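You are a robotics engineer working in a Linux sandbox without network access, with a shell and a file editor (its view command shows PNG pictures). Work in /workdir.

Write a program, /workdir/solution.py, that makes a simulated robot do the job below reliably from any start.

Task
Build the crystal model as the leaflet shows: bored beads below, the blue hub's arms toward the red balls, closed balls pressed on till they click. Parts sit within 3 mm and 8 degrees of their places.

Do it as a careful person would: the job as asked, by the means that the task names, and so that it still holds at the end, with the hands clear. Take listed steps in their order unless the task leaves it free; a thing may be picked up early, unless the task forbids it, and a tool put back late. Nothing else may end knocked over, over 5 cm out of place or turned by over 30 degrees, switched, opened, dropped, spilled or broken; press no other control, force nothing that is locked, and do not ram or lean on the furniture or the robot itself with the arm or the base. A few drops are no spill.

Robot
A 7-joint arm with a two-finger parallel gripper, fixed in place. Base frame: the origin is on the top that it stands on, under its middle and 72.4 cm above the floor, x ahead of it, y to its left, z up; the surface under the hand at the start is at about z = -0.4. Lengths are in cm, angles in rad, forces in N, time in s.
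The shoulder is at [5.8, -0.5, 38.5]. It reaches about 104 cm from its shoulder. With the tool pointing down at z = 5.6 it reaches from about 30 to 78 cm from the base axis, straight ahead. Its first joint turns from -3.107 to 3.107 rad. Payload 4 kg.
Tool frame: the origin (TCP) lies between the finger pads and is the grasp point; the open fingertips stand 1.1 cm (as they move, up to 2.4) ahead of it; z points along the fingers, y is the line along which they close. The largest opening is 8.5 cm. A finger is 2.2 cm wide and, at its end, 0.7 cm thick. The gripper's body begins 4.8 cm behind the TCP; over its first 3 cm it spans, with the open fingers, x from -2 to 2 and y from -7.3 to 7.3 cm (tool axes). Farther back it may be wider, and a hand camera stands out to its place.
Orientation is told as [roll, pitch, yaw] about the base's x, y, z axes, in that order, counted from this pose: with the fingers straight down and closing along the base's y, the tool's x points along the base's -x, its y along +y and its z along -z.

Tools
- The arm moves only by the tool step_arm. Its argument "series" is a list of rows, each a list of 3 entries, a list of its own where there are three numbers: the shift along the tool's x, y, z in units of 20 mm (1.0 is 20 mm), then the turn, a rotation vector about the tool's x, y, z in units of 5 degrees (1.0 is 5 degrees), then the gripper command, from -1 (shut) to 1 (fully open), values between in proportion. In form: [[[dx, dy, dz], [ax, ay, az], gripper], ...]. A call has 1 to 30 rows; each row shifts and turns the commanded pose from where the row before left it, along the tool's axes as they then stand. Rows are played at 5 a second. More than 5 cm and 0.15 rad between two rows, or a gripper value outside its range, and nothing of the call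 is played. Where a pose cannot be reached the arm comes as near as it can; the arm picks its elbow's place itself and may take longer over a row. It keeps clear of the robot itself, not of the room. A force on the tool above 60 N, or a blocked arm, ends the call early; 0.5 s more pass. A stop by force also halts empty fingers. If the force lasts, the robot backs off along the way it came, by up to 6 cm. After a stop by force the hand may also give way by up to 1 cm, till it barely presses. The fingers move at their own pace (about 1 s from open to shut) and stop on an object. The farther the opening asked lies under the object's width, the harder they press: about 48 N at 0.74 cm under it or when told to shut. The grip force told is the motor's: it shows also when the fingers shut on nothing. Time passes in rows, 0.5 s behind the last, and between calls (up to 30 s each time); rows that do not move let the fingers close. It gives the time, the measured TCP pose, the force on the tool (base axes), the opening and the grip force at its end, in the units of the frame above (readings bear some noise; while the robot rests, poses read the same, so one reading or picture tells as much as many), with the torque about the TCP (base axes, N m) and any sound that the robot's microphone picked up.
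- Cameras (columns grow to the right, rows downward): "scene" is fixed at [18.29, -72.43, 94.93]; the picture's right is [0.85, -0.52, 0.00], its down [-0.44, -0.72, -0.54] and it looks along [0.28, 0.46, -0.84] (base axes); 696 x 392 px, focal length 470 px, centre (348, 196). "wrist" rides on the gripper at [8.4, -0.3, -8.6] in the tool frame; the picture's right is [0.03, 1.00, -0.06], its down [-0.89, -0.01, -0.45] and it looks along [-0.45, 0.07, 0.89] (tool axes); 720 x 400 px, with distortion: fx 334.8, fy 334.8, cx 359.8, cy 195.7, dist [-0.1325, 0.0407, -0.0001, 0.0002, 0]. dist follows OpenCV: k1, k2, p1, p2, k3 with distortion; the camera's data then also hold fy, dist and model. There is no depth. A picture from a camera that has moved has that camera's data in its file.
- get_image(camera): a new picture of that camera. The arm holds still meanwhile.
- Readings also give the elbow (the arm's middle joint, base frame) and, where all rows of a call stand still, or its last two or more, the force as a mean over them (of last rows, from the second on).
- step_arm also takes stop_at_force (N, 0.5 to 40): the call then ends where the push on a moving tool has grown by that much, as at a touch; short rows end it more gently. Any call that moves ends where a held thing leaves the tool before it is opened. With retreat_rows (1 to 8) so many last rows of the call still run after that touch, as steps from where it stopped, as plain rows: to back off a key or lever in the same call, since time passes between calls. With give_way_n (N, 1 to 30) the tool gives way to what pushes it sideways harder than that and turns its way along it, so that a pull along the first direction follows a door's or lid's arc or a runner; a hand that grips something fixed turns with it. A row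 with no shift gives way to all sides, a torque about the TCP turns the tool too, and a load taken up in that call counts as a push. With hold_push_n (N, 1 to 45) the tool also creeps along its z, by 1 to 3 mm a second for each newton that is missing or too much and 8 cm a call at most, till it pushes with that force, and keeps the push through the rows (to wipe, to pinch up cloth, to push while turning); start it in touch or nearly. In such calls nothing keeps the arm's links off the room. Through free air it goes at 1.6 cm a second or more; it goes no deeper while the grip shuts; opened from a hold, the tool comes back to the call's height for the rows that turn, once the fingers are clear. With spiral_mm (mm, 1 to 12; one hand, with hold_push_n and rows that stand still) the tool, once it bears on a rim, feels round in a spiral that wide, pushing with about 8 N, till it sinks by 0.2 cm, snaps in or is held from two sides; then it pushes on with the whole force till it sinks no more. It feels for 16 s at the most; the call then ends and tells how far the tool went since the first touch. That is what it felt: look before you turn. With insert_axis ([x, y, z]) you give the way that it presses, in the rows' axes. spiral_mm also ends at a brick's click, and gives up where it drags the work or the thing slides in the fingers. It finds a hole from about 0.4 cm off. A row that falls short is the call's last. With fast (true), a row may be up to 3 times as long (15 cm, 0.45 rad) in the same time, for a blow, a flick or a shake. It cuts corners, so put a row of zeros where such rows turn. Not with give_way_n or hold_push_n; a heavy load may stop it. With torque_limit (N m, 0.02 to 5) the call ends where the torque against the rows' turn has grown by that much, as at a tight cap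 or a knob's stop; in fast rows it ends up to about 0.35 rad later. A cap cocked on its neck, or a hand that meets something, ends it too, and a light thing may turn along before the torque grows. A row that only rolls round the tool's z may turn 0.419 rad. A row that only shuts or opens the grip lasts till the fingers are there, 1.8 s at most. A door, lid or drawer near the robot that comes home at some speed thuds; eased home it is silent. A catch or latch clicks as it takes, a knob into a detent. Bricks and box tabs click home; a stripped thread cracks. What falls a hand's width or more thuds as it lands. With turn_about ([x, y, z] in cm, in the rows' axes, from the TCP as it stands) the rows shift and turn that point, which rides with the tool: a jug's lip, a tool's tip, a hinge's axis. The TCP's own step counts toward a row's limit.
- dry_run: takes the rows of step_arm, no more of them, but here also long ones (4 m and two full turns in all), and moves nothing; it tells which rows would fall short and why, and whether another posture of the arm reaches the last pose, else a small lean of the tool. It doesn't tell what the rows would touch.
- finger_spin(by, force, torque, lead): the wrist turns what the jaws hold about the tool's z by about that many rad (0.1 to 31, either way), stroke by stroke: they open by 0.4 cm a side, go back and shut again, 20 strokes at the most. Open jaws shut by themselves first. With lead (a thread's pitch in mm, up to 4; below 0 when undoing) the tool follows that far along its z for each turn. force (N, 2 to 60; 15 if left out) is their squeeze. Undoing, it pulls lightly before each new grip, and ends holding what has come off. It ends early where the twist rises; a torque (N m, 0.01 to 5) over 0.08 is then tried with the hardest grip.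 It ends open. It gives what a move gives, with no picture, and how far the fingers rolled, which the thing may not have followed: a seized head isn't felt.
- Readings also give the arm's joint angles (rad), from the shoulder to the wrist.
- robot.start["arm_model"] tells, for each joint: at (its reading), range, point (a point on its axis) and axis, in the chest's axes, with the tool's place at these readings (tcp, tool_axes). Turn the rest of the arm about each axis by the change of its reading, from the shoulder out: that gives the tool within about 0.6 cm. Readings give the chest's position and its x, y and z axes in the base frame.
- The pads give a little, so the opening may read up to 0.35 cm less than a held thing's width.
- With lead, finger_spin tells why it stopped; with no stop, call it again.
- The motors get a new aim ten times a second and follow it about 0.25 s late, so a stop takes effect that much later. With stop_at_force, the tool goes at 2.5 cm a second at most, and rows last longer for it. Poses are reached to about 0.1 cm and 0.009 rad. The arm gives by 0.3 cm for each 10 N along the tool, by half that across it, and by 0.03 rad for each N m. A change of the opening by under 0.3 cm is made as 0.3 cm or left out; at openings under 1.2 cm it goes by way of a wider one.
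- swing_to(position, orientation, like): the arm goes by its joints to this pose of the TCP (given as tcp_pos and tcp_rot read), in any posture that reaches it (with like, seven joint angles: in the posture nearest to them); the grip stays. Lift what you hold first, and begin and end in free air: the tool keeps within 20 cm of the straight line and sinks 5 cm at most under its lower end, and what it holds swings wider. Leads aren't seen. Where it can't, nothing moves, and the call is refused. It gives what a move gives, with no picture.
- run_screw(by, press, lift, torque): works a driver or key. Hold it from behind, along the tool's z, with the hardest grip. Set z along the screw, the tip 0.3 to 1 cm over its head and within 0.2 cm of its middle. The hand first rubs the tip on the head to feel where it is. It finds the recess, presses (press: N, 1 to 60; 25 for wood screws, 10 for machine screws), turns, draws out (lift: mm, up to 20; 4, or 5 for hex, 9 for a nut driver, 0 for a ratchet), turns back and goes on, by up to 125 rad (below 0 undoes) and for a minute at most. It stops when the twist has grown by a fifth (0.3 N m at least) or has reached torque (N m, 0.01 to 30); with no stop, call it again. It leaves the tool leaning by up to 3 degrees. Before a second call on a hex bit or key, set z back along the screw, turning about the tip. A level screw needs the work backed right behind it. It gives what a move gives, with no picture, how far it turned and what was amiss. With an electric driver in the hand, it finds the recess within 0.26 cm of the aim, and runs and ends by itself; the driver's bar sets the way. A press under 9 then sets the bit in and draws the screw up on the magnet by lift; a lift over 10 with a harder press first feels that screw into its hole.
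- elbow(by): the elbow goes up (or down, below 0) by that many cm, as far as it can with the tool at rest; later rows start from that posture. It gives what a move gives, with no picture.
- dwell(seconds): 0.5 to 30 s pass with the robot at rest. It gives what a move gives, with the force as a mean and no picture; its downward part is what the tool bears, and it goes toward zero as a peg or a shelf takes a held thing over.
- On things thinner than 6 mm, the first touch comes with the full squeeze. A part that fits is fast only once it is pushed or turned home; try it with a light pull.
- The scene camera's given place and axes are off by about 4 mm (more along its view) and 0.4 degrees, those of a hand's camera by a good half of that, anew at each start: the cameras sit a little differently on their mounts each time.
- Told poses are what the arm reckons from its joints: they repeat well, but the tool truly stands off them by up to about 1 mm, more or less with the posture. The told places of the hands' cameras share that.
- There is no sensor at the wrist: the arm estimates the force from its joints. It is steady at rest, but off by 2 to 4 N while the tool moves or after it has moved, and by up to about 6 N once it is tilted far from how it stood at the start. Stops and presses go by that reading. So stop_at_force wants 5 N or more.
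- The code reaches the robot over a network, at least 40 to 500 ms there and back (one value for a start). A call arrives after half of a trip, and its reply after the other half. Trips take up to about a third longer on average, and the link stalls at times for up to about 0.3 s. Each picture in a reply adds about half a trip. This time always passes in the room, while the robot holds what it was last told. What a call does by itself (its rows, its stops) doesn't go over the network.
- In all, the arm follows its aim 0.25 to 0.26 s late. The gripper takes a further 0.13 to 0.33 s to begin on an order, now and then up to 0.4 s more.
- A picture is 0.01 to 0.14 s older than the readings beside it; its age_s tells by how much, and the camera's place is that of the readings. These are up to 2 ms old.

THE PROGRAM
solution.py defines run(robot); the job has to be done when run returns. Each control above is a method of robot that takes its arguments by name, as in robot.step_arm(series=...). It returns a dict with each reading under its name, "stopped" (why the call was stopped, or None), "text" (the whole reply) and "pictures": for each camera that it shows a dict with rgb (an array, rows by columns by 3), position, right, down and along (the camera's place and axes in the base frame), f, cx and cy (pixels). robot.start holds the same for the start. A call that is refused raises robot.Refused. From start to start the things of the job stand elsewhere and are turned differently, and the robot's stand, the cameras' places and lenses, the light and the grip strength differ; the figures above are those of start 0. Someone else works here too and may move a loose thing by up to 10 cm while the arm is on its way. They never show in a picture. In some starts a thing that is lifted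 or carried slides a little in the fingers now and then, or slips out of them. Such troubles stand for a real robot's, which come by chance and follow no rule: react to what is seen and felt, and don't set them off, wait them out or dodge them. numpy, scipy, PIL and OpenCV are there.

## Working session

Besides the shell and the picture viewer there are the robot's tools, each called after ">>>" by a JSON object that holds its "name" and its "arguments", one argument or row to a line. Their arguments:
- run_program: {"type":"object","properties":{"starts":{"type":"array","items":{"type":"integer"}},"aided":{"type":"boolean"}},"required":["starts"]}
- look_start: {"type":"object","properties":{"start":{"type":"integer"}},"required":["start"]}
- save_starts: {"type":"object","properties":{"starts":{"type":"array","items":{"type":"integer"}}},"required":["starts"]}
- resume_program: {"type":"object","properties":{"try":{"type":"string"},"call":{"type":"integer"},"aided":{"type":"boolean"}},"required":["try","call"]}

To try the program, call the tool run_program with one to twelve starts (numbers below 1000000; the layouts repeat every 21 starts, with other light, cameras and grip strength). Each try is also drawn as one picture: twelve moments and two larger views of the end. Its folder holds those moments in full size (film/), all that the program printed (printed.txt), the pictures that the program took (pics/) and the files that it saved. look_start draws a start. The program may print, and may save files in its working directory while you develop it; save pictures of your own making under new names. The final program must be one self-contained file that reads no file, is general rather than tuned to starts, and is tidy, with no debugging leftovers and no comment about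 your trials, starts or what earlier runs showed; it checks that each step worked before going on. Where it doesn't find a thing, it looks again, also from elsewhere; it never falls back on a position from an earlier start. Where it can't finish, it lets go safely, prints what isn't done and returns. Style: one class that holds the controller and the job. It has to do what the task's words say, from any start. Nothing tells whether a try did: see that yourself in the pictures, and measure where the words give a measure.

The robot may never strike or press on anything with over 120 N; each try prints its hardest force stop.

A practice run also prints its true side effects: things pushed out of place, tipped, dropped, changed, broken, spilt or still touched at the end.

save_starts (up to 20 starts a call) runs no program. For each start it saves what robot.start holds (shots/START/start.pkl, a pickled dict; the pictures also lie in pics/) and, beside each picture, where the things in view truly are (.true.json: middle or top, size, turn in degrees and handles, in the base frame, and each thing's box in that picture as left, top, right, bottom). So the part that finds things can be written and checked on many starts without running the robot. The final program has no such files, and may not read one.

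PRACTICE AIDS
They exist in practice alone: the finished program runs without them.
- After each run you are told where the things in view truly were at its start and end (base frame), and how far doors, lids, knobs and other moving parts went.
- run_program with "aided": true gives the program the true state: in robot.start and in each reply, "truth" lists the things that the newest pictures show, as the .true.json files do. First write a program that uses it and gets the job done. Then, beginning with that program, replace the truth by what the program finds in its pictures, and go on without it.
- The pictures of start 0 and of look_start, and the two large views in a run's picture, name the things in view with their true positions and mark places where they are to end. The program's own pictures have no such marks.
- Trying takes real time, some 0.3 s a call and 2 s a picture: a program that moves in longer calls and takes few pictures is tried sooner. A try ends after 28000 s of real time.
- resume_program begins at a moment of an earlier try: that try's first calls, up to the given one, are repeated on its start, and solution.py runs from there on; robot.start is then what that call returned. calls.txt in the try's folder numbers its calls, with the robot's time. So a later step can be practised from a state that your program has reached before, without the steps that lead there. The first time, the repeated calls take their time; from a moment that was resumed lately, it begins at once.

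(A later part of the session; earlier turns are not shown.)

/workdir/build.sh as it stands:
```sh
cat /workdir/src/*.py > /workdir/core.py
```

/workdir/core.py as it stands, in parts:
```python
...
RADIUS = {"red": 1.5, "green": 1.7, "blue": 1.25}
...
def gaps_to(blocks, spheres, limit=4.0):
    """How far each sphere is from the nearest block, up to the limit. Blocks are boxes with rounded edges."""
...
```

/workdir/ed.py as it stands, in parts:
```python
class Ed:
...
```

```bash
cd /workdir && cat src/c_find.py; cat dev.py sm.sh lg.sh ed.py
```

```text
# ---------------------------------------------------------------- finding the kit

DIRECTIONS = globe(2400)


def hole_evidence(seen):
    """For each direction from a ball's middle: how much it looks like a hole, and how well it shows."""
    view, radius = seen.view, RADIUS[seen.colour]
    front = DIRECTIONS @ seen.ray < -0.35
    aims = DIRECTIONS[front]
    mouth = (radius - 0.25) * aims[:, None] + 0.2 * circle(aims, 6)
    ring = unit(aims[:, None] * radius + 0.72 * circle(aims, 12))
    channel = np.ascontiguousarray(view.rgb[..., 0 if seen.colour == "red" else 1])
    pixels = project(view, seen.centre + radius * ring)
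    shown = ring @ seen.ray < -0.25
    around = np.sort(np.where(shown, sample(channel, pixels), 999), axis=1)[:, :3].mean(axis=1)
    clear = np.mean((sample(view.masks[seen.colour], pixels) > 0.5) | ~shown, axis=1) > 0.8
    darkness, weight = np.zeros((2, len(DIRECTIONS)))
    darkness[front] = 1 - sample(channel, project(view, seen.centre + mouth)).mean(axis=1) / (around + 1)
    weight[front] = clear * (min(seen.size, 25) / 25 * (-aims @ seen.ray - 0.3)) ** 2
    return np.clip(darkness, 0, 1), weight


def find_hole(darkness, weight):
    """The direction of the plainest hole in summed evidence, or None."""
    score = darkness / (weight + 0.01)
    best = int(np.argmax(score))
    if score[best] < 0.2:
        return None
    near = DIRECTIONS @ DIRECTIONS[best] > 0.95
    return unit(np.maximum(score[near] - 0.5 * score[best], 0) @ DIRECTIONS[near])


def pixel_size(view, points):
    return norm(points - view.position, axis=-1, keepdims=True) / view.f


def rod_contrast(view, starts, ends, radius, count):
    """How plainly the two long edges of rods show; one value for each rod."""
    points = starts[..., None, :] + (ends - starts)[..., None, :] * np.linspace(0, 1, count)[:, None]
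    side = np.cross(unit(ends - starts)[..., None, :], unit(points - view.position))
    length, side, step = norm(side, axis=-1), unit(side), 0.9 * pixel_size(view, points)
    total = 0
    for edge in (-radius, radius):
        inner, outer = (project(view, points + side * (edge + s)) for s in (-step, step))
        jump = norm(sample(view.rgb, inner) - sample(view.rgb, outer), axis=-1)
        total = total + np.log1p(jump / 15) * (sample(view.free, inner) * sample(view.free, outer) > 0.99)
    return np.mean(total * length, axis=-1)


def placed(poses, points):
    """Points of a thing that stands at each of the poses (x, y, z, yaw)."""
    poses = np.asarray(poses, float)
    return poses[..., None, :3] + np.asarray(points, float) @ np.swapaxes(turn(poses[..., 3:] * UP), -1, -2)


def rectangle(half_x, half_y, spots):
    """Points along the four sides of a rectangle, and their outward normals."""
    normals = np.repeat([[1, 0, 0], [0, 1, 0], [-1, 0, 0], [0, -1, 0]], len(spots), axis=0).astype(float)
    along = np.cross(UP, normals) * np.tile(spots, 4)[:, None]
    return (normals + along) * [half_x, half_y, 0], normals


def line_contrast(view, poses, width=0.2):
    """How plainly the white square on the base shows, point by point, and which points are in sight."""
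    points, normals = rectangle(5, 5, np.r_[-0.8:-0.15:8j, 0.15:0.8:8j])
    pixels = [project(view, placed(poses, points + PLATE_TOP * UP + s * width * normals)) for s in (0, -1, 1)]
    middle, left, right = (sample(view.grey, p) for p in pixels)
    shown = sample(view.free, pixels[1]) * sample(view.free, pixels[2]) > 0.99
    shown &= sample(view.masks["red"], pixels[0]) + sample(view.masks["green"], pixels[0]) < 0.5
    ridge = middle - (left + right) / 2 - 0.3 * np.abs(left - right)
    return np.log1p(np.maximum(ridge, 0)) * shown, shown


def slab_contrast(view, layer, poses, half, top, width):
    """How much a layer falls off across the outline of a slab."""
    points, normals = rectangle(*half, np.linspace(-0.92, 0.92, 14))
    foot = placed(poses, points)
    outward = placed(poses, points + normals) - foot
    side_shows = np.sum((view.position - foot) * outward, axis=-1, keepdims=True) > 0
    outline = foot + np.where(side_shows, 0, top) * UP
    inner, outer = (project(view, outline + s * width * outward) for s in (-1, 1))
    shown = sample(view.free, inner) * sample(view.free, outer) > 0.99
    return np.mean(np.log1p(np.maximum(sample(layer, inner) - sample(layer, outer), 0)) * shown, axis=-1)


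def find_slabs(views, layers, z, top, half, count):
    """Rough poses of the best rectangles of this size in the layers, as seen from above."""
    cell, cells = 0.5, 360
    origin = np.mean([view.position for view in views], axis=0)[:2] - cell * cells / 2
    grid = np.dstack([*np.meshgrid(*[o + cell * np.arange(cells) for o in origin]),
                      np.full((cells, cells), z + top)])
    total, weight = np.zeros((2, cells, cells), np.float32)
    for view, layer in zip(views, layers):
        pixels = project(view, grid)
        shown = sample(view.free, pixels)
        total += shown * sample(layer, pixels)
        weight += shown
    plan, found = total / (weight + 0.1), []
    inner, outer = (tuple(int((h + rim) / cell) * 2 + 1 for h in half) for rim in (-0.2, 1.6))
    for degrees in range(0, 90 if half[0] == half[1] else 180, 3):
        warp = cv2.getRotationMatrix2D((cells / 2, cells / 2), degrees, 1)
        turned = cv2.warpAffine(plan, warp, (cells, cells))
        core, whole = (cv2.boxFilter(turned, -1, size, normalize=False) for size in (inner, outer))
        score = core / np.prod(inner) - (whole - core) / (np.prod(outer) - np.prod(inner))
        for _ in range(count):
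            _, value, _, spot = cv2.minMaxLoc(score)
            cv2.circle(score, spot, int(14 / cell), -1, -1)
            middle = origin + cell * cv2.invertAffineTransform(warp) @ [*spot, 1]
            found.append((value, np.r_[middle, z, np.radians(degrees)]))
    poses = []
    for value, pose in sorted(found, key=lambda f: -f[0]):
        if value > 0.25 and all(norm(pose[:2] - other[:2]) > 14 for other in poses):
            poses.append(pose)
    return poses[:count]


def fit_board(views, pose):
    for width in (0.8, 0.25):
        def score(rows):
            poses = np.insert(rows, 2, pose[2], axis=1)
            return sum(slab_contrast(v, v.masks["wood"], poses, BOARD_HALF, BOARD_TOP, w)
                       for v in views for w in (width, width / 2))
        pose = np.insert(climb(score, pose[[0, 1, 3]], [width, width, width / 12], 2)[0], 2, pose[2])
    return pose


def find_boards(views, table):
    layers = [view.masks["wood"] for view in views]
    return [fit_board(views, pose) for pose in find_slabs(views, layers, table, BOARD_TOP, BOARD_HALF, 2)]


def fit_base(views, pose, built=()):
    """Refines the base's pose; also gives the share of its marks that show where they should."""
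    feet = [(*rod, tip - 6.5) for rod, tip in TIP.items()]
    tips = [(*rod, tip - 0.4) for rod, tip in TIP.items()]
    balls = [(sphere_near(view, colour, placed(pose, [(*rod, z)])[0]), (*rod, z))
             for view in views for colour, rod, z in built if colour != "blue"]
    balls, height = [(seen, place) for seen, place in balls if seen and seen.rim > 0.45], pose[2]

    def outline(poses, width):
        return sum(slab_contrast(v, -v.grey, poses, (PLATE_HALF,) * 2, PLATE_TOP, width) for v in views)

    def ball_misses(poses):
        return [norm(np.cross(placed(poses, [place])[..., 0, :] - seen.centre, seen.ray), axis=-1)
                for seen, place in balls]

    def detail(poses):
        lines = sum(line_contrast(v, poses)[0].mean(axis=-1) for v in views)
        rods = sum(rod_contrast(v, placed(poses, feet), placed(poses, tips), ROD_RADIUS, 16).mean(axis=-1)
                   for v in views)
        return (lines + 2 * rods + 0.3 * outline(poses, 0.12) - 0.5 * len(views) * (poses[:, 2] - height) ** 2
                - 0.08 * sum(np.log1p((m / 0.08) ** 2) for m in ball_misses(poses)))

    rough = pose
    for width in (0.8, 0.3):
        rough = climb(lambda p: outline(p, width) + outline(p, width / 2), rough,
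                      [width / 2, width / 2, 0, width / 16], 2)[0]
    pose = max((climb(detail, start, [0.06, 0.06, 0.08, 0.008], 3) for start in (pose, rough)),
               key=lambda fit: fit[1])[0]
    lines, shown = np.concatenate([line_contrast(view, pose) for view in views], axis=1)
    hits = np.sum(lines > 0.4) + 8 * sum(m < 0.15 for m in ball_misses(pose))
    return pose, hits / max(shown.sum() + 8 * len(balls), 20)


def find_base(views, table):
    layers = [(v.grey < 0.78 * np.percentile(v.grey[::4, ::4], 85)).astype(np.float32) for v in views]
    fits = [fit_base(views, pose) for pose in find_slabs(views, layers, table, PLATE_TOP, (PLATE_HALF,) * 2, 3)]
    pose, share = max(fits, key=lambda fit: fit[1], default=(None, 0))
    return pose if share > 0.2 else None


def find_leaflet(views, table):
    """The leaning leaflet, from print that several views share: (x, y, z, yaw) of its foot, half width."""
    sift, matcher = cv2.SIFT_create(900), cv2.BFMatcher()
    marks, points = [], [np.zeros((0, 3))]
    for view in views:
        keys, codes = sift.detectAndCompute(np.clip(view.grey ** 2, 0, 255).astype(np.uint8),
                                            view.free.astype(np.uint8))
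        if len(keys) > 10:
            marks.append((view.position, rays(view, [k.pt for k in keys]), codes))
    for (here, aims, codes), (there, others, other_codes) in combinations(marks, 2):
        pairs = np.array([(m.queryIdx, m.trainIdx) for m, second in matcher.knnMatch(codes, other_codes, k=2)
                          if m.distance < 0.8 * second.distance]).reshape(-1, 2).astype(int)
        both = np.array([aims[pairs[:, 0]], others[pairs[:, 1]]])
        spots = meet(np.array([here, there])[:, None], both)
        good = (norm(np.cross(spots - here, both[0]), axis=1) < 0.15) & (angle(*both) > 0.1)
        points.append(spots[good & (spots[:, 2] > table + 2) & (spots[:, 2] < table + 27)])
    points = np.concatenate(points)
    if len(points) < 20:
        return None
    points = points[np.unique(np.round(points / 0.7), axis=0, return_index=True)[1]]
    setback = (points[:, 2] - table) / np.tan(LEAFLET_SLOPE)
    best = (0, 0.0, 0.0)
    for yaw in np.radians(np.arange(360)):
        feet = np.sort(points @ heading(yaw + np.pi / 2) - setback)
        votes = np.searchsorted(feet, feet + 0.8) - np.arange(len(feet))
        best = max(best, (votes.max(), yaw, feet[np.argmax(votes)] + 0.4))
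    votes, yaw, foot = best
    if votes < 20:
        return None
    along, back = heading(yaw), heading(yaw + np.pi / 2)
    spread = np.sort(points[np.abs(points @ back - setback - foot) < 0.5] @ along)
    ends = np.searchsorted(spread, spread + LEAFLET_WIDTH - 1)
    first = int(np.argmax(ends - np.arange(len(spread))))
    low, high = spread[first], spread[ends[first] - 1]
    middle = along * (low + high) / 2 + back * foot + table * UP
    return np.r_[middle, yaw], LEAFLET_WIDTH - (high - low) / 2


def hub_match(view, centres, frames):
    """How well hubs at these poses fit a view. A frame's columns are two arms and the sleeve."""
    centres = np.broadcast_to(centres, (len(frames), 3))
    toward = unit(view.position - centres[0])
    skin = globe(200)
    skin = RADIUS["blue"] * skin[skin @ toward > 0.3]
    hidden, edges = np.zeros((len(frames), len(skin)), bool), 0
    for k, (radius, length) in enumerate([(ARM_RADIUS, HUB_ARM)] * 2 + [(SLEEVE_RADIUS, HUB_HALF)]):
        axis = frames[:, :, k]
        lean, along = (axis @ toward)[:, None], axis @ skin.T
        closing, slant = skin @ toward - along * lean, np.maximum(1 - lean ** 2, 1e-6)
        travel = np.maximum(-closing / slant, 0)
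        miss = RADIUS["blue"] ** 2 - along ** 2 + 2 * travel * closing + travel ** 2 * slant
        hidden |= (miss < radius ** 2) & (np.abs(along + travel * lean) < length)
        for way in (axis, -axis):
            edges = edges + rod_contrast(view, centres + 1.5 * way, centres + (length - 0.1) * way, radius, 5)
    pixels = project(view, centres[:, None] + skin if np.ptp(centres, axis=0).any() else centres[0] + skin)
    blue = (2 * sample(view.masks["blue"], pixels) - 1) * sample(view.free, pixels)
    return edges / 6 + 2 * np.mean(np.where(hidden, -blue, blue), axis=1)


def fit_hub(views, centre, upright=False):
    """The hub's frame that best fits the views, with its sleeve pointing up rather than down."""
    def score(frames):
        return sum(hub_match(view, centre, frames) for view in views)

    if upright:
        frames = turn(np.radians(np.arange(0, 90, 0.5))[:, None] * UP)
        return frames[np.argmax(score(frames))]
    axes = globe(600)[:300]
    frames = (turn(shortest_turn(UP, axes))[:, None]
              @ turn(np.radians(np.arange(0, 90, 9))[:, None] * UP)).reshape(-1, 3, 3)
    fits = []
    for frame in frames[np.argsort(-score(frames))[:8]]:
        change, value = climb(lambda rows: score(turn(rows) @ frame), np.zeros(3), [0.06] * 3, 3)
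        fits.append((value, turn(change) @ frame))
    frame = max(fits, key=lambda fit: fit[0])[1]
    return frame if frame[2, 2] > 0 else frame * [1, -1, -1]


def shows_seated(view, colour, place):
    """Whether the picture shows a part of this colour at this place on a rod."""
    if colour == "blue":
        return hub_match(view, place, fit_hub([view], place, upright=True)[None])[0] > 2
    seen = sphere_near(view, colour, place)
    return seen is not None and seen.rim > 0.3 and miss(seen, place) < 0.35


def table_height(groups):
    """From balls that lie on the table or, a step higher, on a board."""
    feet = np.array([centre_of(group)[2] - resting_height(group[0].colour) for group in groups])
    levels = np.r_[feet, feet - BOARD_TOP]
    votes = np.sum(np.abs(levels - levels[:, None]) < 0.3, axis=1) - 0.3 * np.abs(levels)
    return float(np.median(levels[np.abs(levels - levels[np.argmax(votes)]) < 0.3]))


def spots_among(places, table):
    """A grid of spots on the table between these places, so not over its edge."""
    hull = cv2.convexHull(np.float32(places)[:, None, :2])
    grid = product(np.arange(-60, 90, 2.5), np.arange(-90, 90, 2.5))
    return np.array([(*spot, table) for spot in grid if cv2.pointPolygonTest(hull, spot, True) > 0])


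def resting_height(colour):
    return HUB_HALF if colour == "blue" else RADIUS[colour] - FLAT


def grip_width(colour):
    return 2 * (SLEEVE_RADIUS if colour == "blue" else RADIUS[colour])


def new_part(colour, centre, rolled):
    """What is known of a part. Failures count the tries to take it, doubts those to put it on a rod."""
    return Record(colour=colour, centre=centre, frame=np.eye(3), rolled=rolled, failures=0, doubts=0, hole=None,
                  examined=False, sightings=[], views=[], seen_from=None)


def moved_part(part, centre, frame):
    """The same part at another pose, not yet seen there."""
    moved = new_part(part.colour, centre, part.rolled)
    moved.frame, moved.failures, moved.doubts = frame, part.failures, part.doubts
    return moved


def miss(seen, point):
    """How far a sighting is from a point; its distance from the camera is less sure and counts less."""
    offset = point - seen.centre
    return norm(offset - (1 - min(3 / seen.distance, 0.5)) * (offset @ seen.ray) * seen.ray)


def add_sighting(part, seen):
    """Adds a sighting to those of a part, or begins anew with it if the part has been shifted."""
    if len(part.sightings) > 1 and miss(seen, part.centre) > 0.12 + 0.006 * seen.distance / seen.rim:
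        part.sightings, part.views, part.examined = [], [], False
    part.seen_from = seen.view.position
    if part.colour == "blue":
        part.views = sorted(part.views + [seen.view], key=lambda v: norm(v.position - part.centre))[:4]
    else:
        seen.darkness, seen.weight = hole_evidence(seen)
    del seen.view
    older = [s for s in part.sightings if angle(s.ray, seen.ray) > 0.1 or s.distance < 0.9 * seen.distance]
    part.sightings = sorted(older + [seen], key=lambda s: s.distance / s.rim)[:10]
    part.centre = centre_of(part.sightings)
    if part.colour != "blue":
        part.hole = find_hole(sum(s.darkness * s.weight for s in part.sightings),
                              sum(s.weight for s in part.sightings))


def well_seen(part):
    return any(angle(a.ray, b.ray) > 0.35 for a, b in combinations(part.sightings, 2))
"""Development wrapper: logs every call and, when aided, compares with the truth."""
import sys, time, traceback, pickle, builtins, os
import numpy as np
from numpy.linalg import norm
import core as K
np.set_printoptions(precision=2,suppress=True,linewidth=220)
STD=['stopped','text','clock','tcp_pos','tcp_rot','ft_force','wrist_torque','finger_gap','grasp_force','joint angles','elbow',"joints allow a turn about the tool's z of",'chest position','chest axes','truth','pictures','mean force']
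def main(robot,job=None):
    LOG=open('log.txt','w'); depth=[0]; REC=open('rec.pkl','wb'); stack=[]
    def log(*a): print('  '*depth[0],*a,file=LOG,flush=True)
    class R:
        start=robot.start; Refused=robot.Refused; truth=robot.start.get('truth'); n=0
        def step_arm(s,series,**kw):
            o=robot.step_arm(series=series,**kw); s.n+=1
            log('#%d'%s.n,'t%.0f'%o['clock'],len(series),o['tcp_pos'],o['tcp_rot'],'F',o['ft_force'],'g',o['finger_gap'],o['grasp_force'],'q',np.round(o['joint angles'],1) if len(series)>4 and not kw else '',('STOP '+o['stopped'][:110]) if o['stopped'] else '',{k:v for k,v in o.items() if k not in STD} or '')
            return o
        def dry_run(s,series):
            o=robot.dry_run(series=series); s.n+=1
            if 'row' in str(o.get('would fall short')) or s.n<4: log('#%d DRY'%s.n,len(series),{k:v for k,v in o.items() if k not in STD},o['text'][:200])
            return o
        def get_image(s,camera):
            o=robot.get_image(camera=camera); s.n+=1; s.truth=o.get('truth'); log('#%d img'%s.n,camera)
            pickle.dump(dict(n=s.n,cam=camera,reading={k:v for k,v in b.reading.items() if k not in('pictures','truth')},truth=s.truth,held=b.held and (b.held.colour,b.held.centre,b.held.frame),built=list(b.built),mount=b.mount,base=b.base,table=b.table,gains=b.gains,camera=b.camera,stack=list(stack)),REC); REC.flush()
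            return o
        def __getattr__(s,name):
            def f(**kw):
                s.n+=1; o=getattr(robot,name)(**kw); log('#%d'%s.n,name,kw,o.get('tcp_pos'),o.get('joint angles'),o.get('stopped')); return o
            return f
    r=R()
    def true(p,word=''):
        th=[t for t in r.truth or [] if word in t['name']]
        if not th: return ''
        t=min(th,key=lambda t:norm(np.array(t['centre'])-p))
        return 'TRUE %s err %s yaw %s tilt %s'%(t['name'],p-t['centre'],t['yaw'],t['tilt'])
    def show(a):
        if isinstance(a,K.Record):
            if hasattr(a,'sightings'): return '<%s %s n%d hole %s d%d f%d>'%(a.colour,a.centre,len(a.sightings),None if a.hole is None else round(np.degrees(K.angle(a.hole,K.UP))),a.doubts,a.failures)
            return 'view'
        if isinstance(a,np.ndarray): return str(a) if a.size<8 else 'z'+str(a[:,2]) if a.shape==(3,3) else 'arr'
        if isinstance(a,tuple): return '('+','.join(show(x) for x in a)+')'
        if isinstance(a,float): return '%.2f'%a
        return str(a) if isinstance(a,(str,int,tuple,bool,np.bool_,type(None))) else type(a).__name__
    def after(s,name):
        if name=='survey':
            log('mount',s.mount.round(3).tolist(),'table %.2f'%s.table,'base',s.base,'leaflet',s.leaflet,'boards',s.boards,'spots',len(s.spots))
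            for p in s.parts: log(show(p))
        if name=='track_base': log('BASE',s.base[:3],'%.2f'%np.degrees(s.base[3]),true(s.base[:3]+7.2*K.UP,'base'))
        if name in('measure_load','pick') and s.held:
            p,f=s.pose(); log('LOAD',s.held.centre,'lean %.0f'%np.degrees(K.angle(f[:,2],-K.UP)),true(p+f@s.held.centre,s.held.colour))
        if name=='hub_error': log('HUB',[(t['yaw'],t['tilt']) for t in r.truth or [] if 'hub' in t['name'] or 'base' in t['name']])
        if name=='settle' and s.held:
            p,f=s.pose(); log('AT',p+f@s.held.centre,true(p+f@s.held.centre,s.held.colour))
        if name=='put_down': log('PUT',show(s.parts[-1]),true(s.parts[-1].centre,s.parts[-1].colour))
        if name=='add': c,rod,h=s.built[-1]; log('ADDED',s.built[-1],true(s.place_of(rod,h),c),'cpu %.0f'%time.process_time())
    class B(K.CrystalBuilder): pass
    QUIET='__init__ pose rows follow move grip route place_of blocks gaps in_line_of_sight picture look loose_sightings notice has_gone sweep agreed_balls check_load grasps set_downs release_height scene_spots build travel recover arm_spheres forget load_height persist rise put_on'.split()
    def wrap(name,f):
        def g(s,*a,**kw):
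            log('>',name,*[show(x) for x in a+tuple(kw.values())]); depth[0]+=1; stack.append(name)
            try: o=f(s,*a,**kw)
            except RuntimeError as e: log('!!',e); raise
            finally: depth[0]-=1; stack.pop()
            if o is not None and name!='look_at' or o is None and name=='look_at': log('<',name,show(o))
            after(s,name); return o
        return g
    for name,f in vars(K.CrystalBuilder).items():
        if callable(f) and name not in QUIET and not getattr(f,'__code__').co_flags&32: setattr(B,name,wrap(name,f))
    fb=K.fit_base
    def fit_base(*a,**kw):
        o=fb(*a,**kw); log('fit_base d',o[0][:3]-a[1][:3],'%.2f'%np.degrees(o[0][3]-a[1][3]),'share %.2f'%o[1]); return o
    K.fit_base=fit_base
    K.print=lambda *a:(log('PRINT',*a),builtins.print(str(a[0])[:90]))
    b=B(r)
    try: job(b,log,true) if job else b.build()
    except Exception: log(traceback.format_exc()); print(traceback.format_exc()[-160:])
    log('CLOCK',b.reading['clock'])
    log('END built',len(b.built),'cpu %.0f'%time.process_time())
#!/bin/sh
# summary of a run's log
grep -E "^ *(PUT|PRINT|END|> restage|> search|> make_room|> press_with|> inspect.*True|Trace|\w*Error|HUB)|^ {0,3}!!|heard': '[^s]|STOP.*(blocked|left|above|slip)|elbow" runs/$1/log.txt | sed 's/^ *//' | cut -c1-${2:-150}
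#!/bin/sh
# lg.sh RUN FROM TO : the log between two call numbers
awk -v a="#$2" -v b="#$3" '$1==a{on=1} on{print} $1==b{exit}' runs/$1/log.txt | grep -E '^ *(#|>|<|!!|[A-Z])' | grep -vE '> (measure_load|track_base|settle|stance|next_part|hover)|< hover|img' | sed 's/^ *//; s/, / /g; s/STOP stopped in/STOP/' | cut -c1-${4:-135}
class Ed:
    def __init__(s,p): s.p='src/'+p; s.s=open(s.p).read()
    def __enter__(s): return s
    def __exit__(s,t,*a):
        if t is None: open(s.p,'w').write(s.s)
    def __call__(s,a,b):
        assert s.s.count(a)==1,(s.s.count(a),a); s.s=s.s.replace(a,b)
    def between(s,a,b,new):
        i=s.s.index(a); j=s.s.index(b,i); s.s=s.s[:i]+new+s.s[j:]
```

```bash
cd /workdir && python - <<'E'
from ed import Ed
with Ed('e_builder.py') as r:
    r("""        balls = np.array([(*part.centre, RADIUS[part.colour]) for part in self.parts if len(part.sightings) > 1])
""","""        balls = np.reshape([(*p.centre, RADIUS[p.colour]) for p in self.parts if len(p.sightings) > 1], (-1, 4))
""")
E
sh build.sh; python -c "
import core, numpy as np
print(core.gaps_to(core.ROBOT_STAND, np.zeros((0,4)), limit=0.0).min(initial=0))"
```

```text
0.0
```

>>> {"name": "run_program", "arguments": {
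  "starts": [1],
  "aided": true
}}

```text
start 1: the program ran to its end; ended at 861 s after 578 calls; force stops 0; side effects: none; picture: runs/015_start1/film.png
truly, at the start (base frame, cm): crystal model base middle [37.0, -28.3, 6.4], turned -6.0 degrees; green bead middle [11.6, -32.4, 0.7], turned 131.0 degrees; green bead middle [20.3, -22.1, 1.9], turned -47.0 degrees; green bead middle [27.5, -40.3, 0.7], turned 73.0 degrees; green bead middle [38.5, -40.6, 0.7], turned -156.0 degrees; red bead middle [5.7, -39.5, 0.5], turned 177.0 degrees; blue hub middle [55.3, -43.5, 2.8], turned -98.0 degrees; green ball middle [0.0, -26.6, 2.0], turned 145.0 degrees; green ball middle [6.7, -16.6, 2.0], turned 118.0 degrees; green ball middle [47.1, -33.4, 0.8], turned -86.0 degrees; green ball middle [71.5, -42.2, 0.8], turned -180.0 degrees; red ball middle [15.2, -16.7, 1.8], turned -119.0 degrees; red ball middle [0.8, -37.2, 0.6], turned -165.0 degrees; red ball middle [79.6, -33.6, 0.6], turned 82.0 degrees; red ball middle [58.9, -37.2, 1.8], turned -142.0 degrees; red ball middle [54.4, -19.9, 0.6], turned 63.0 degrees
truly, at the end (base frame, cm): crystal model base middle [36.8, -28.2, 6.4], turned -7.0 degrees; green bead middle [41.2, -33.7, 3.6], turned 162.0 degrees; green bead middle [31.2, -32.6, 3.6], turned -57.0 degrees; green bead middle [42.3, -23.8, 3.6], turned -2.0 degrees; green bead middle [32.4, -22.6, 3.6], turned -150.0 degrees; red bead middle [36.9, -28.2, 3.6], turned -143.0 degrees; blue hub middle [36.8, -28.2, 8.5], turned -97.0 degrees; green ball middle [32.5, -22.6, 13.6], turned -158.0 degrees; green ball middle [41.2, -33.7, 13.6], turned -165.0 degrees; green ball middle [42.4, -23.8, 13.6], turned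 -138.0 degrees; green ball middle [31.3, -32.5, 13.6], turned 158.0 degrees; red ball middle [41.8, -28.8, 8.6], turned 120.0 degrees; red ball middle [36.2, -33.1, 8.6], turned -136.0 degrees; red ball middle [36.8, -28.2, 13.6], turned 67.0 degrees; red ball middle [31.9, -27.6, 8.6], turned -89.0 degrees; red ball middle [37.4, -23.2, 8.6], turned 63.0 degrees
The model is built.
```

```bash
cd /workdir && ls runs/015_start1 | head; ls runs/015_start1/film | head -30; sh sm.sh 015_start1 | grep -v elbow; df -h . | tail -1; du -sh runs
```

```text
calls.txt
film
film.png
log.txt
pics
printed.txt
rec.pkl
solution.py
00_0s.png
01_34s.png
02_71s.png
03_106s.png
04_150s.png
05_209s.png
06_292s.png
07_404s.png
08_555s.png
09_649s.png
10_761s.png
11_861s.png
!! a part is not where it was
> restage <green [ 18.15 -42.95   0.78] n5 hole 92 d0 f1>
PUT <green [ 45.11 -42.54   0.63] n1 hole 1 d0 f1> TRUE green bead err [ 0.01 -0.04 -0.07] yaw -32.0 tilt 180
HUB []
HUB [(-6.0, 0), (-96.0, 0)]
> restage <red [ 15.17 -16.66   1.73] n10 hole None d0 f1>
PUT <red [ 14.91 -39.96   0.41] n1 hole None d0 f1> TRUE red ball err [-0.09  0.14 -0.19] yaw -159.0 tilt 0
> restage <red [ 79.58 -33.65   0.56] n5 hole None d0 f1>
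PUT <red [ 22.59 -40.     0.39] n1 hole None d0 f1> TRUE red ball err [-0.01  0.   -0.21] yaw 43.0 tilt 0
HUB [(-6.0, 0), (-97.0, 0)]
> restage <green [  6.66 -16.66   1.98] n10 hole None d0 f1>
PUT <green [ 14.99 -39.94   0.63] n1 hole None d0 f1> TRUE green ball err [-0.01  0.16 -0.17] yaw 158.0 tilt 0
> press_with_fingertips green (-5,-5) 14.40
> restage <green [ 47.15 -33.4    0.81] n10 hole 81 d0 f1>
PUT <green [ 15.42 -40.25   0.67] n1 hole 115 d0 f1> TRUE green ball err [ 0.02  0.05 -0.13] yaw 171.0 tilt 65
> restage <green [ 15.42 -40.39   0.79] n2 hole 115 d0 f2>
PUT <green [ 14.97 -39.94   0.77] n1 hole None d0 f2> TRUE green ball err [-0.03 -0.04 -0.03] yaw 180.0 tilt 0
> inspect <green [ 14.97 -39.99   0.79] n2 hole None d0 f2> True
HUB [(-7.0, 0), (-97.0, 0)]
PRINT The model is built.
END built 15 cpu 24
/dev/vda        252G  2.8G   79G   4% /
732M	runs
```

>>> {"name": "run_program", "arguments": {
  "starts": [2,4,14,3],
  "aided": true
}}

```text
start 2: the program ran to its end; ended at 1152 s after 971 calls; force stops 0; side effects: none; picture: runs/016_start2/film.png
truly, at the start (base frame, cm): crystal model base middle [31.6, -31.1, 6.6], turned -21.0 degrees; green bead middle [-8.8, -23.4, 1.0], turned 77.0 degrees; green bead middle [15.8, -17.4, 1.0], turned -45.0 degrees; green bead middle [26.4, -43.8, 1.0], turned -124.0 degrees; green bead middle [68.8, -51.8, 1.0], turned -130.0 degrees; blue hub middle [48.6, -49.9, 3.0], turned 87.0 degrees; green ball middle [12.1, -41.7, 1.0], turned -148.0 degrees; green ball middle [-8.2, -35.3, 1.0], turned -48.0 degrees; green ball middle [70.3, -31.1, 1.0], turned -79.0 degrees; green ball middle [59.0, -50.3, 1.0], turned -30.0 degrees; red ball middle [-1.0, -38.6, 0.8], turned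 166.0 degrees; red ball middle [42.9, -30.4, 0.8], turned -117.0 degrees; red ball middle [62.0, -38.7, 2.0], turned 73.0 degrees; red ball middle [58.4, -34.7, 2.0], turned 68.0 degrees; peg board middle [58.0, -38.6, 1.1], turned -17.0 degrees; peg board middle [8.3, -25.3, 0.5], turned -19.0 degrees
truly, at the end (base frame, cm): crystal model base middle [31.6, -31.1, 6.6], turned -21.0 degrees; green bead middle [34.5, -37.5, 3.8], turned 154.0 degrees; green bead middle [25.1, -34.0, 3.8], turned -25.0 degrees; green bead middle [28.7, -24.6, 3.8], turned -113.0 degrees; green bead middle [38.0, -28.2, 3.8], turned -139.0 degrees; red bead middle [31.6, -31.1, 3.8], turned -48.0 degrees; blue hub middle [31.6, -31.0, 8.7], turned 68.0 degrees; green ball middle [28.7, -24.6, 13.9], turned -116.0 degrees; green ball middle [38.1, -28.2, 13.9], turned 53.0 degrees; green ball middle [34.5, -37.5, 13.9], turned -105.0 degrees; green ball middle [25.2, -34.0, 13.9], turned -36.0 degrees; red ball middle [33.4, -26.4, 8.9], turned 100.0 degrees; red ball middle [31.6, -31.1, 13.9], turned -155.0 degrees; red ball middle [36.3, -32.9, 8.9], turned 152.0 degrees; red ball middle [29.8, -35.8, 8.9], turned 58.0 degrees; red ball middle [26.9, -29.3, 8.9], turned 49.0 degrees
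The model is built.

start 4: the program ran to its end; ended at 724 s after 620 calls; force stops 0; side effects: none; picture: runs/016_start4/film.png
truly, at the start (base frame, cm): crystal model base middle [59.3, -18.1, 6.4], turned 26.0 degrees; green bead middle [35.6, -29.5, 0.8], turned 23.0 degrees; green bead middle [34.3, -5.6, 0.8], turned 31.0 degrees; green bead middle [26.1, -28.8, 0.8], turned -120.0 degrees; green bead middle [58.3, -0.5, 0.8], turned 22.0 degrees; red bead middle [44.6, -27.6, 0.6], turned 26.0 degrees; blue hub middle [76.5, -14.7, 4.0], turned -158.0 degrees; green ball middle [18.9, -30.8, 0.8], turned 34.0 degrees; green ball middle [15.7, -25.3, 0.8], turned 105.0 degrees; green ball middle [94.1, -16.3, 0.8], turned -143.0 degrees; green ball middle [67.8, 0.1, 0.8], turned 58.0 degrees; red ball middle [40.1, -4.4, 0.6], turned 167.0 degrees; red ball middle [38.1, -22.1, 1.8], turned -25.0 degrees; red ball middle [74.2, -8.1, 1.8], turned -1.0 degrees; red ball middle [98.4, -7.0, 0.6], turned -62.0 degrees; red ball middle [47.8, -1.3, 0.6], turned 149.0 degrees
truly, at the end (base frame, cm): crystal model base middle [59.3, -18.1, 6.4], turned 26.0 degrees; green bead middle [61.6, -11.4, 3.6], turned 70.0 degrees; green bead middle [66.0, -20.4, 3.6], turned -148.0 degrees; green bead middle [52.6, -15.8, 3.6], turned -88.0 degrees; green bead middle [57.0, -24.8, 3.6], turned -62.0 degrees; red bead middle [59.3, -18.1, 3.6], turned 31.0 degrees; blue hub middle [59.3, -18.1, 8.5], turned -153.0 degrees; green ball middle [52.6, -15.8, 13.7], turned 85.0 degrees; green ball middle [57.0, -24.8, 13.7], turned 152.0 degrees; green ball middle [66.0, -20.4, 13.7], turned -26.0 degrees; green ball middle [61.6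, -11.4, 13.7], turned 45.0 degrees; red ball middle [61.5, -22.6, 8.7], turned 133.0 degrees; red ball middle [54.8, -20.3, 8.7], turned 1.0 degrees; red ball middle [63.8, -15.9, 8.7], turned 52.0 degrees; red ball middle [59.3, -18.1, 13.7], turned 149.0 degrees; red ball middle [57.1, -13.6, 8.7], turned 98.0 degrees
The model is built.

start 14: the program ran to its end; ended at 916 s after 666 calls; force stops 0; side effects: none; picture: runs/016_start14/film.png
truly, at the start (base frame, cm): crystal model base middle [53.0, 6.9, 7.0], turned 41.0 degrees; green bead middle [53.4, -8.8, 1.4], turned 45.0 degrees; green bead middle [32.5, -10.5, 2.6], turned 87.0 degrees; green bead middle [44.2, -13.5, 1.4], turned 169.0 degrees; green bead middle [80.0, 28.6, 2.6], turned -109.0 degrees; red bead middle [41.8, 16.1, 1.2], turned -76.0 degrees; blue hub middle [60.1, 27.5, 2.1], turned -9.0 degrees; green ball middle [37.3, 4.6, 2.7], turned 137.0 degrees; green ball middle [39.0, -17.9, 1.5], turned 125.0 degrees; green ball middle [71.4, 30.1, 2.7], turned -6.0 degrees; green ball middle [81.9, 39.3, 1.5], turned -111.0 degrees; red ball middle [30.3, 6.9, 1.3], turned -141.0 degrees; red ball middle [32.3, -15.1, 2.5], turned 6.0 degrees; red ball middle [91.6, 22.3, 1.3], turned -144.0 degrees; red ball middle [62.9, 16.9, 2.5], turned 155.0 degrees; red ball middle [74.9, 12.4, 1.3], turned -109.0 degrees
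truly, at the end (base frame, cm): crystal model base middle [53.0, 6.9, 7.0], turned 41.0 degrees; green bead middle [53.4, 14.0, 4.2], turned 95.0 degrees; green bead middle [52.5, -0.2, 4.2], turned 93.0 degrees; green bead middle [45.9, 7.5, 4.2], turned -159.0 degrees; green bead middle [60.0, 6.4, 4.2], turned -136.0 degrees; red bead middle [53.0, 6.9, 4.2], turned -73.0 degrees; blue hub middle [52.9, 6.9, 9.2], turned 38.0 degrees; green ball middle [45.9, 7.4, 14.3], turned 139.0 degrees; green ball middle [53.5, 14.0, 14.3], turned 169.0 degrees; green ball middle [52.5, -0.1, 14.3], turned -30.0 degrees; green ball middle [60.0, 6.4, 14.3], turned -144.0 degrees; red ball middle [49.2, 3.6, 9.3], turned -147.0 degrees; red ball middle [56.3, 3.1, 9.3], turned -29.0 degrees; red ball middle [53.0, 6.9, 14.3], turned -64.0 degrees; red ball middle [56.8, 10.2, 9.3], turned -155.0 degrees; red ball middle [49.7, 10.7, 9.3], turned -92.0 degrees
The model is built.

start 3: the program ran to its end; ended at 1074 s after 696 calls; force stops 0; side effects: none; picture: runs/016_start3/film.png
truly, at the start (base frame, cm): crystal model base middle [26.5, 28.6, 7.1], turned 102.0 degrees; green bead middle [28.8, 3.2, 2.6], turned -144.0 degrees; green bead middle [16.5, 11.1, 1.4], turned -79.0 degrees; green bead middle [39.1, -6.9, 1.4], turned -39.0 degrees; green bead middle [23.8, -3.9, 2.6], turned 104.0 degrees; red bead middle [38.9, 4.8, 1.2], turned -166.0 degrees; blue hub middle [40.6, 53.9, 3.5], turned -111.0 degrees; green ball middle [31.5, 16.8, 1.5], turned 95.0 degrees; green ball middle [39.9, 23.7, 1.5], turned 5.0 degrees; green ball middle [34.2, 52.0, 2.7], turned -73.0 degrees; green ball middle [42.2, 40.1, 1.5], turned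 -171.0 degrees; red ball middle [36.4, 13.0, 2.5], turned -62.0 degrees; red ball middle [23.8, 64.3, 2.5], turned 125.0 degrees; red ball middle [27.9, 73.4, 1.3], turned 4.0 degrees; red ball middle [28.7, 41.9, 2.5], turned 130.0 degrees; red ball middle [19.0, 68.0, 1.3], turned 29.0 degrees
truly, at the end (base frame, cm): crystal model base middle [26.3, 28.5, 7.1], turned 103.0 degrees; green bead middle [30.1, 34.5, 4.3], turned -101.0 degrees; green bead middle [32.4, 24.7, 4.3], turned -55.0 degrees; green bead middle [20.3, 32.2, 4.3], turned 66.0 degrees; green bead middle [22.7, 22.5, 4.3], turned -155.0 degrees; red bead middle [26.3, 28.5, 4.3], turned -141.0 degrees; blue hub middle [26.4, 28.5, 9.2], turned -76.0 degrees; green ball middle [31.5, 16.8, 1.5], turned 95.0 degrees; green ball middle [30.0, 34.5, 14.3], turned 20.0 degrees; green ball middle [22.6, 22.5, 14.3], turned -77.0 degrees; green ball middle [20.3, 32.2, 14.3], turned -148.0 degrees; red ball middle [25.2, 33.3, 9.3], turned -9.0 degrees; red ball middle [21.5, 27.3, 9.3], turned 51.0 degrees; red ball middle [27.5, 23.6, 9.3], turned -13.0 degrees; red ball middle [31.2, 29.6, 9.3], turned 137.0 degrees; red ball middle [26.3, 28.5, 14.3], turned 99.0 degrees
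Not done: the fingers met something; no green ball on the rod at (5, -5)
```

```bash
cd /workdir && for s in 2 4 14 3; do echo == $s; sh sm.sh 016_start$s 120 | grep -v elbow; done
```

```text
== 2
> restage <green [ 68.68 -51.8    1.27] n3 hole 1 d0 f1>
PUT <green [  5.05 -40.01   0.5 ] n1 hole 1 d0 f1> TRUE green bead err [ 0.05 -0.01 -0.5 ] yaw 170.0 tilt 0
HUB [(-21.0, 0), (70.0, 0)]
HUB [(-21.0, 0), (68.0, 0)]
!! a red ball does not go on its rod
PUT <red [  2.5  -37.35   0.38] n1 hole None d1 f1> TRUE red ball err [ 0.    0.15 -0.42] yaw 175.0 tilt 61
> restage <red [ 42.96 -30.5    0.86] n10 hole 57 d0 f1>
PUT <red [  7.3  -37.23   0.69] n1 hole 69 d0 f1> TRUE red ball err [-0.1   0.07 -0.11] yaw -147.0 tilt 107
> restage <red [  7.39 -37.38   0.81] n2 hole 70 d0 f2>
PUT <red [ 45.25 -47.56   0.82] n1 hole None d0 f2> TRUE red ball err [ 0.05 -0.06  0.02] yaw -86.0 tilt 71
> inspect <red [ 45.26 -47.56   0.83] n3 hole None d0 f2> True
> restage <red [ 45.26 -47.55   0.83] n8 hole None d0 f3>
PUT <green [ 70.37 -30.99   1.02] n1 hole None d0 f0> TRUE green ball err [0.07 0.11 0.02] yaw -79.0 tilt 0
> inspect <red [ 45.1  -47.52   0.8 ] n2 hole None d0 f3> True
HUB [(-21.0, 0), (68.0, 0)]
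> inspect <red [  2.47 -37.6    0.81] n6 hole None d1 f1> True
> restage <red [  2.49 -37.6    0.84] n10 hole None d1 f2>
PUT <red [  2.5  -37.58   0.81] n0 hole None d1 f2> TRUE red ball err [ 0.4  -1.88  0.01] yaw -164.0 tilt 107
!! a part does not show well enough
> restage <red [  2.16 -35.81   0.89] n4 hole 67 d0 f1>
PUT <red [  2.76 -37.5    0.64] n1 hole None d0 f1> TRUE red ball err [ 0.06  0.1  -0.16] yaw 154.0 tilt 71
> inspect <red [  2.73 -37.66   0.79] n2 hole None d0 f1> True
> restage <red [  2.74 -37.69   0.84] n7 hole None d0 f2>
PUT <red [  2.29 -37.61   0.76] n1 hole None d0 f2> TRUE red ball err [-0.01  0.09 -0.04] yaw 144.0 tilt 0
> inspect <red [  2.28 -37.76   0.8 ] n2 hole None d0 f2> True
> press_with_fingertips red (0,0) 14.40
> inspect <green [ 70.25 -31.12   0.99] n3 hole None d0 f0> True
#774 t905 12 [17.43, -31.34, 23.41] [0.004, 0.002, 1.893] F [0.4, 0.7, -0.5] g 2.15 0.1 q [-1.   0.3  0.3  2.1 -0.1  0.7
!! a part slipped out of the fingers
> search green
> inspect <green [  7.93 -22.53   2.06] n2 hole None d0 f0> True
> restage <green [  7.99 -22.53   2.23] n7 hole 78 d0 f1>
PUT <green [  4.84 -39.92   0.61] n1 hole None d0 f1> TRUE green ball err [-0.06  0.28 -0.39] yaw 90.0 tilt 77
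> inspect <green [  4.98 -40.16   1.05] n3 hole None d0 f1> True
> restage <green [  4.99 -40.15   1.05] n8 hole 105 d0 f2>
PUT <green [ -2.51 -37.54   0.57] n1 hole None d0 f2> TRUE green ball err [-0.01  0.06 -0.43] yaw -9.0 tilt 0
> inspect <green [ -2.52 -37.56   0.99] n2 hole None d0 f2> True
HUB [(-21.0, 0), (68.0, 0)]
PRINT The model is built.
END built 15 cpu 36
== 4
#59 t78 3 [58.39, -0.51, 14.26] [0.001, 0.0, 2.875] F [1.1, -0.5, 0.9] g 2.21 0.1 q  STOP stopped in row 3: the held thi
!! a part slipped out of the fingers
> inspect <green [55.78 -1.33  0.76] n2 hole None d0 f0> True
> restage <green [55.77 -1.33  0.76] n3 hole 90 d0 f1>
PUT <green [ 27.35 -29.92   0.75] n1 hole None d0 f1> TRUE green bead err [-0.15  0.18 -0.05] yaw -66.0 tilt 0
> inspect <green [67.8   0.06  0.74] n10 hole None d0 f0> True
> inspect <green [34.28 -5.6   0.76] n7 hole None d0 f0> True
> restage <green [34.26 -5.61  0.75] n10 hole 89 d0 f1>
PUT <green [ 44.95 -27.48   0.55] n1 hole 1 d0 f1> 
HUB [(26.0, 0), (-154.0, 0)]
HUB [(26.0, 0), (-153.0, 0)]
> press_with_fingertips red (0,5) 9.40
HUB [(26.0, 0), (-153.0, 0)]
> restage <red [98.38 -7.01  0.55] n7 hole None d0 f1>
PUT <red [57.48 -4.91  0.25] n1 hole None d0 f1> TRUE red ball err [-0.02 -0.11 -0.35] yaw 158.0 tilt 0
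> press_with_fingertips red (0,0) 14.40
> restage <green [ 94.07 -16.26   0.75] n7 hole None d0 f1>
PUT <green [ 45.05 -27.4    0.45] n1 hole None d0 f1> TRUE green ball err [ 0.05  0.1  -0.35] yaw -43.0 tilt 0
HUB [(26.0, 0), (-153.0, 0)]
PRINT The model is built.
END built 15 cpu 25
== 14
!! a part is not where it was
> inspect <green [37.37  4.57  2.51] n10 hole None d0 f0> True
> inspect <green [ 39.04 -17.97   1.31] n10 hole None d0 f0> True
> inspect <green [76.47 24.02  2.5 ] n4 hole None d0 f0> True
> search blue
!! a part is not where it was
> restage <blue [60.17 27.51  2.02] n2 hole None d0 f1>
PUT <blue [70.13  5.03  3.16] n1 hole None d0 f1> TRUE blue hub err [ 0.13  0.13 -0.24] yaw 29.0 tilt 0
HUB [(41.0, 0), (42.0, 0)]
HUB [(41.0, 0), (38.0, 0)]
> inspect <red [30.29  6.9   1.09] n10 hole None d0 f0> True
HUB [(41.0, 0), (38.0, 0)]
> restage <red [91.72 22.27  1.11] n10 hole None d0 f1>
PUT <red [ 49.91 -10.04   0.99] n1 hole None d0 f1> TRUE red ball err [ 0.11  0.06 -0.31] yaw -84.0 tilt 0
> inspect <green [37.4   4.55  2.54] n3 hole None d0 f0> True
> press_with_fingertips green (-5,-5) 14.40
> restage <green [81.99 39.37  1.34] n10 hole None d0 f1>
PUT <green [50.08 -9.91  1.14] n1 hole None d0 f1> TRUE green ball err [ 0.08 -0.01 -0.36] yaw -152.0 tilt 0
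> press_with_fingertips green (5,-5) 14.40
HUB [(41.0, 0), (38.0, 0)]
PRINT The model is built.
END built 15 cpu 27
== 3
> restage <green [16.43 11.2   1.44] n6 hole 1 d0 f1>
PUT <green [39.83  7.52  1.31] n1 hole 2 d0 f1> TRUE green bead err [-0.17  0.02 -0.09] yaw -79.0 tilt 0
> restage <green [23.87 -3.8   2.69] n8 hole 1 d0 f1>
PUT <green [39.81 32.3   1.18] n1 hole 1 d0 f1> TRUE green bead err [-0.29 -0.1  -0.22] yaw -156.0 tilt 0
HUB [(103.0, 0), (-77.0, 0)]
HUB [(103.0, 0), (-77.0, 0)]
> restage <red [27.73 73.51  1.29] n7 hole None d0 f1>
PUT <red [40.02 50.03  0.76] n1 hole None d0 f1> TRUE red ball err [-0.28  0.03 -0.54] yaw -56.0 tilt 0
HUB [(103.0, 0), (-76.0, 0)]
> restage <red [18.91 67.99  1.33] n9 hole 74 d0 f1>
PUT <red [40.11 50.23  0.97] n1 hole None d0 f1> TRUE red ball err [-0.19  0.13 -0.33] yaw -43.0 tilt 75
> inspect <red [40.15 50.23  1.22] n2 hole None d0 f1> True
> restage <red [40.16 50.23  1.26] n7 hole 99 d0 f2>
PUT <red [39.93 50.31  0.96] n1 hole None d0 f2> TRUE red ball err [-0.17  0.21 -0.34] yaw 108.0 tilt 0
> inspect <red [40.03 50.21  1.23] n2 hole None d0 f2> True
> inspect <green [31.42 16.83  1.4 ] n2 hole None d0 f0> True
!! the fingers met something
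> press_with_fingertips green (-5,5) 14.40
> press_with_fingertips green (-5,-5) 14.40
!! the fingers met something
!! the fingers met something
!! the fingers met something
> restage <green [32.38 24.8   4.24] n10 hole 3 d0 f1>
> make_room <green [32.38 24.8   4.24] n10 hole 3 d0 f1>
> restage <green [31.43 16.86  1.47] n10 hole None d0 f4>
!! the fingers met something
!! the fingers met something
> restage <green [32.39 24.8   4.24] n10 hole 2 d0 f2>
> make_room <green [32.39 24.8   4.24] n10 hole 2 d0 f2>
> restage <green [31.44 16.88  1.46] n10 hole None d0 f5>
!! the fingers met something
!! the fingers met something
> restage <green [32.38 24.8   4.23] n10 hole 3 d0 f3>
> make_room <green [32.38 24.8   4.23] n10 hole 3 d0 f3>
> restage <green [31.43 16.87  1.47] n10 hole None d0 f6>
!! the fingers met something
> restage <green [32.38 24.8   4.23] n10 hole None d0 f4>
> make_room <green [32.38 24.8   4.23] n10 hole None d0 f4>
> restage <green [31.43 16.86  1.47] n10 hole None d0 f6>
!! the fingers met something
!! the fingers met something
PRINT Not done: the fingers met something; no green ball on the rod at (5, -5)
END built 14 cpu 39
```

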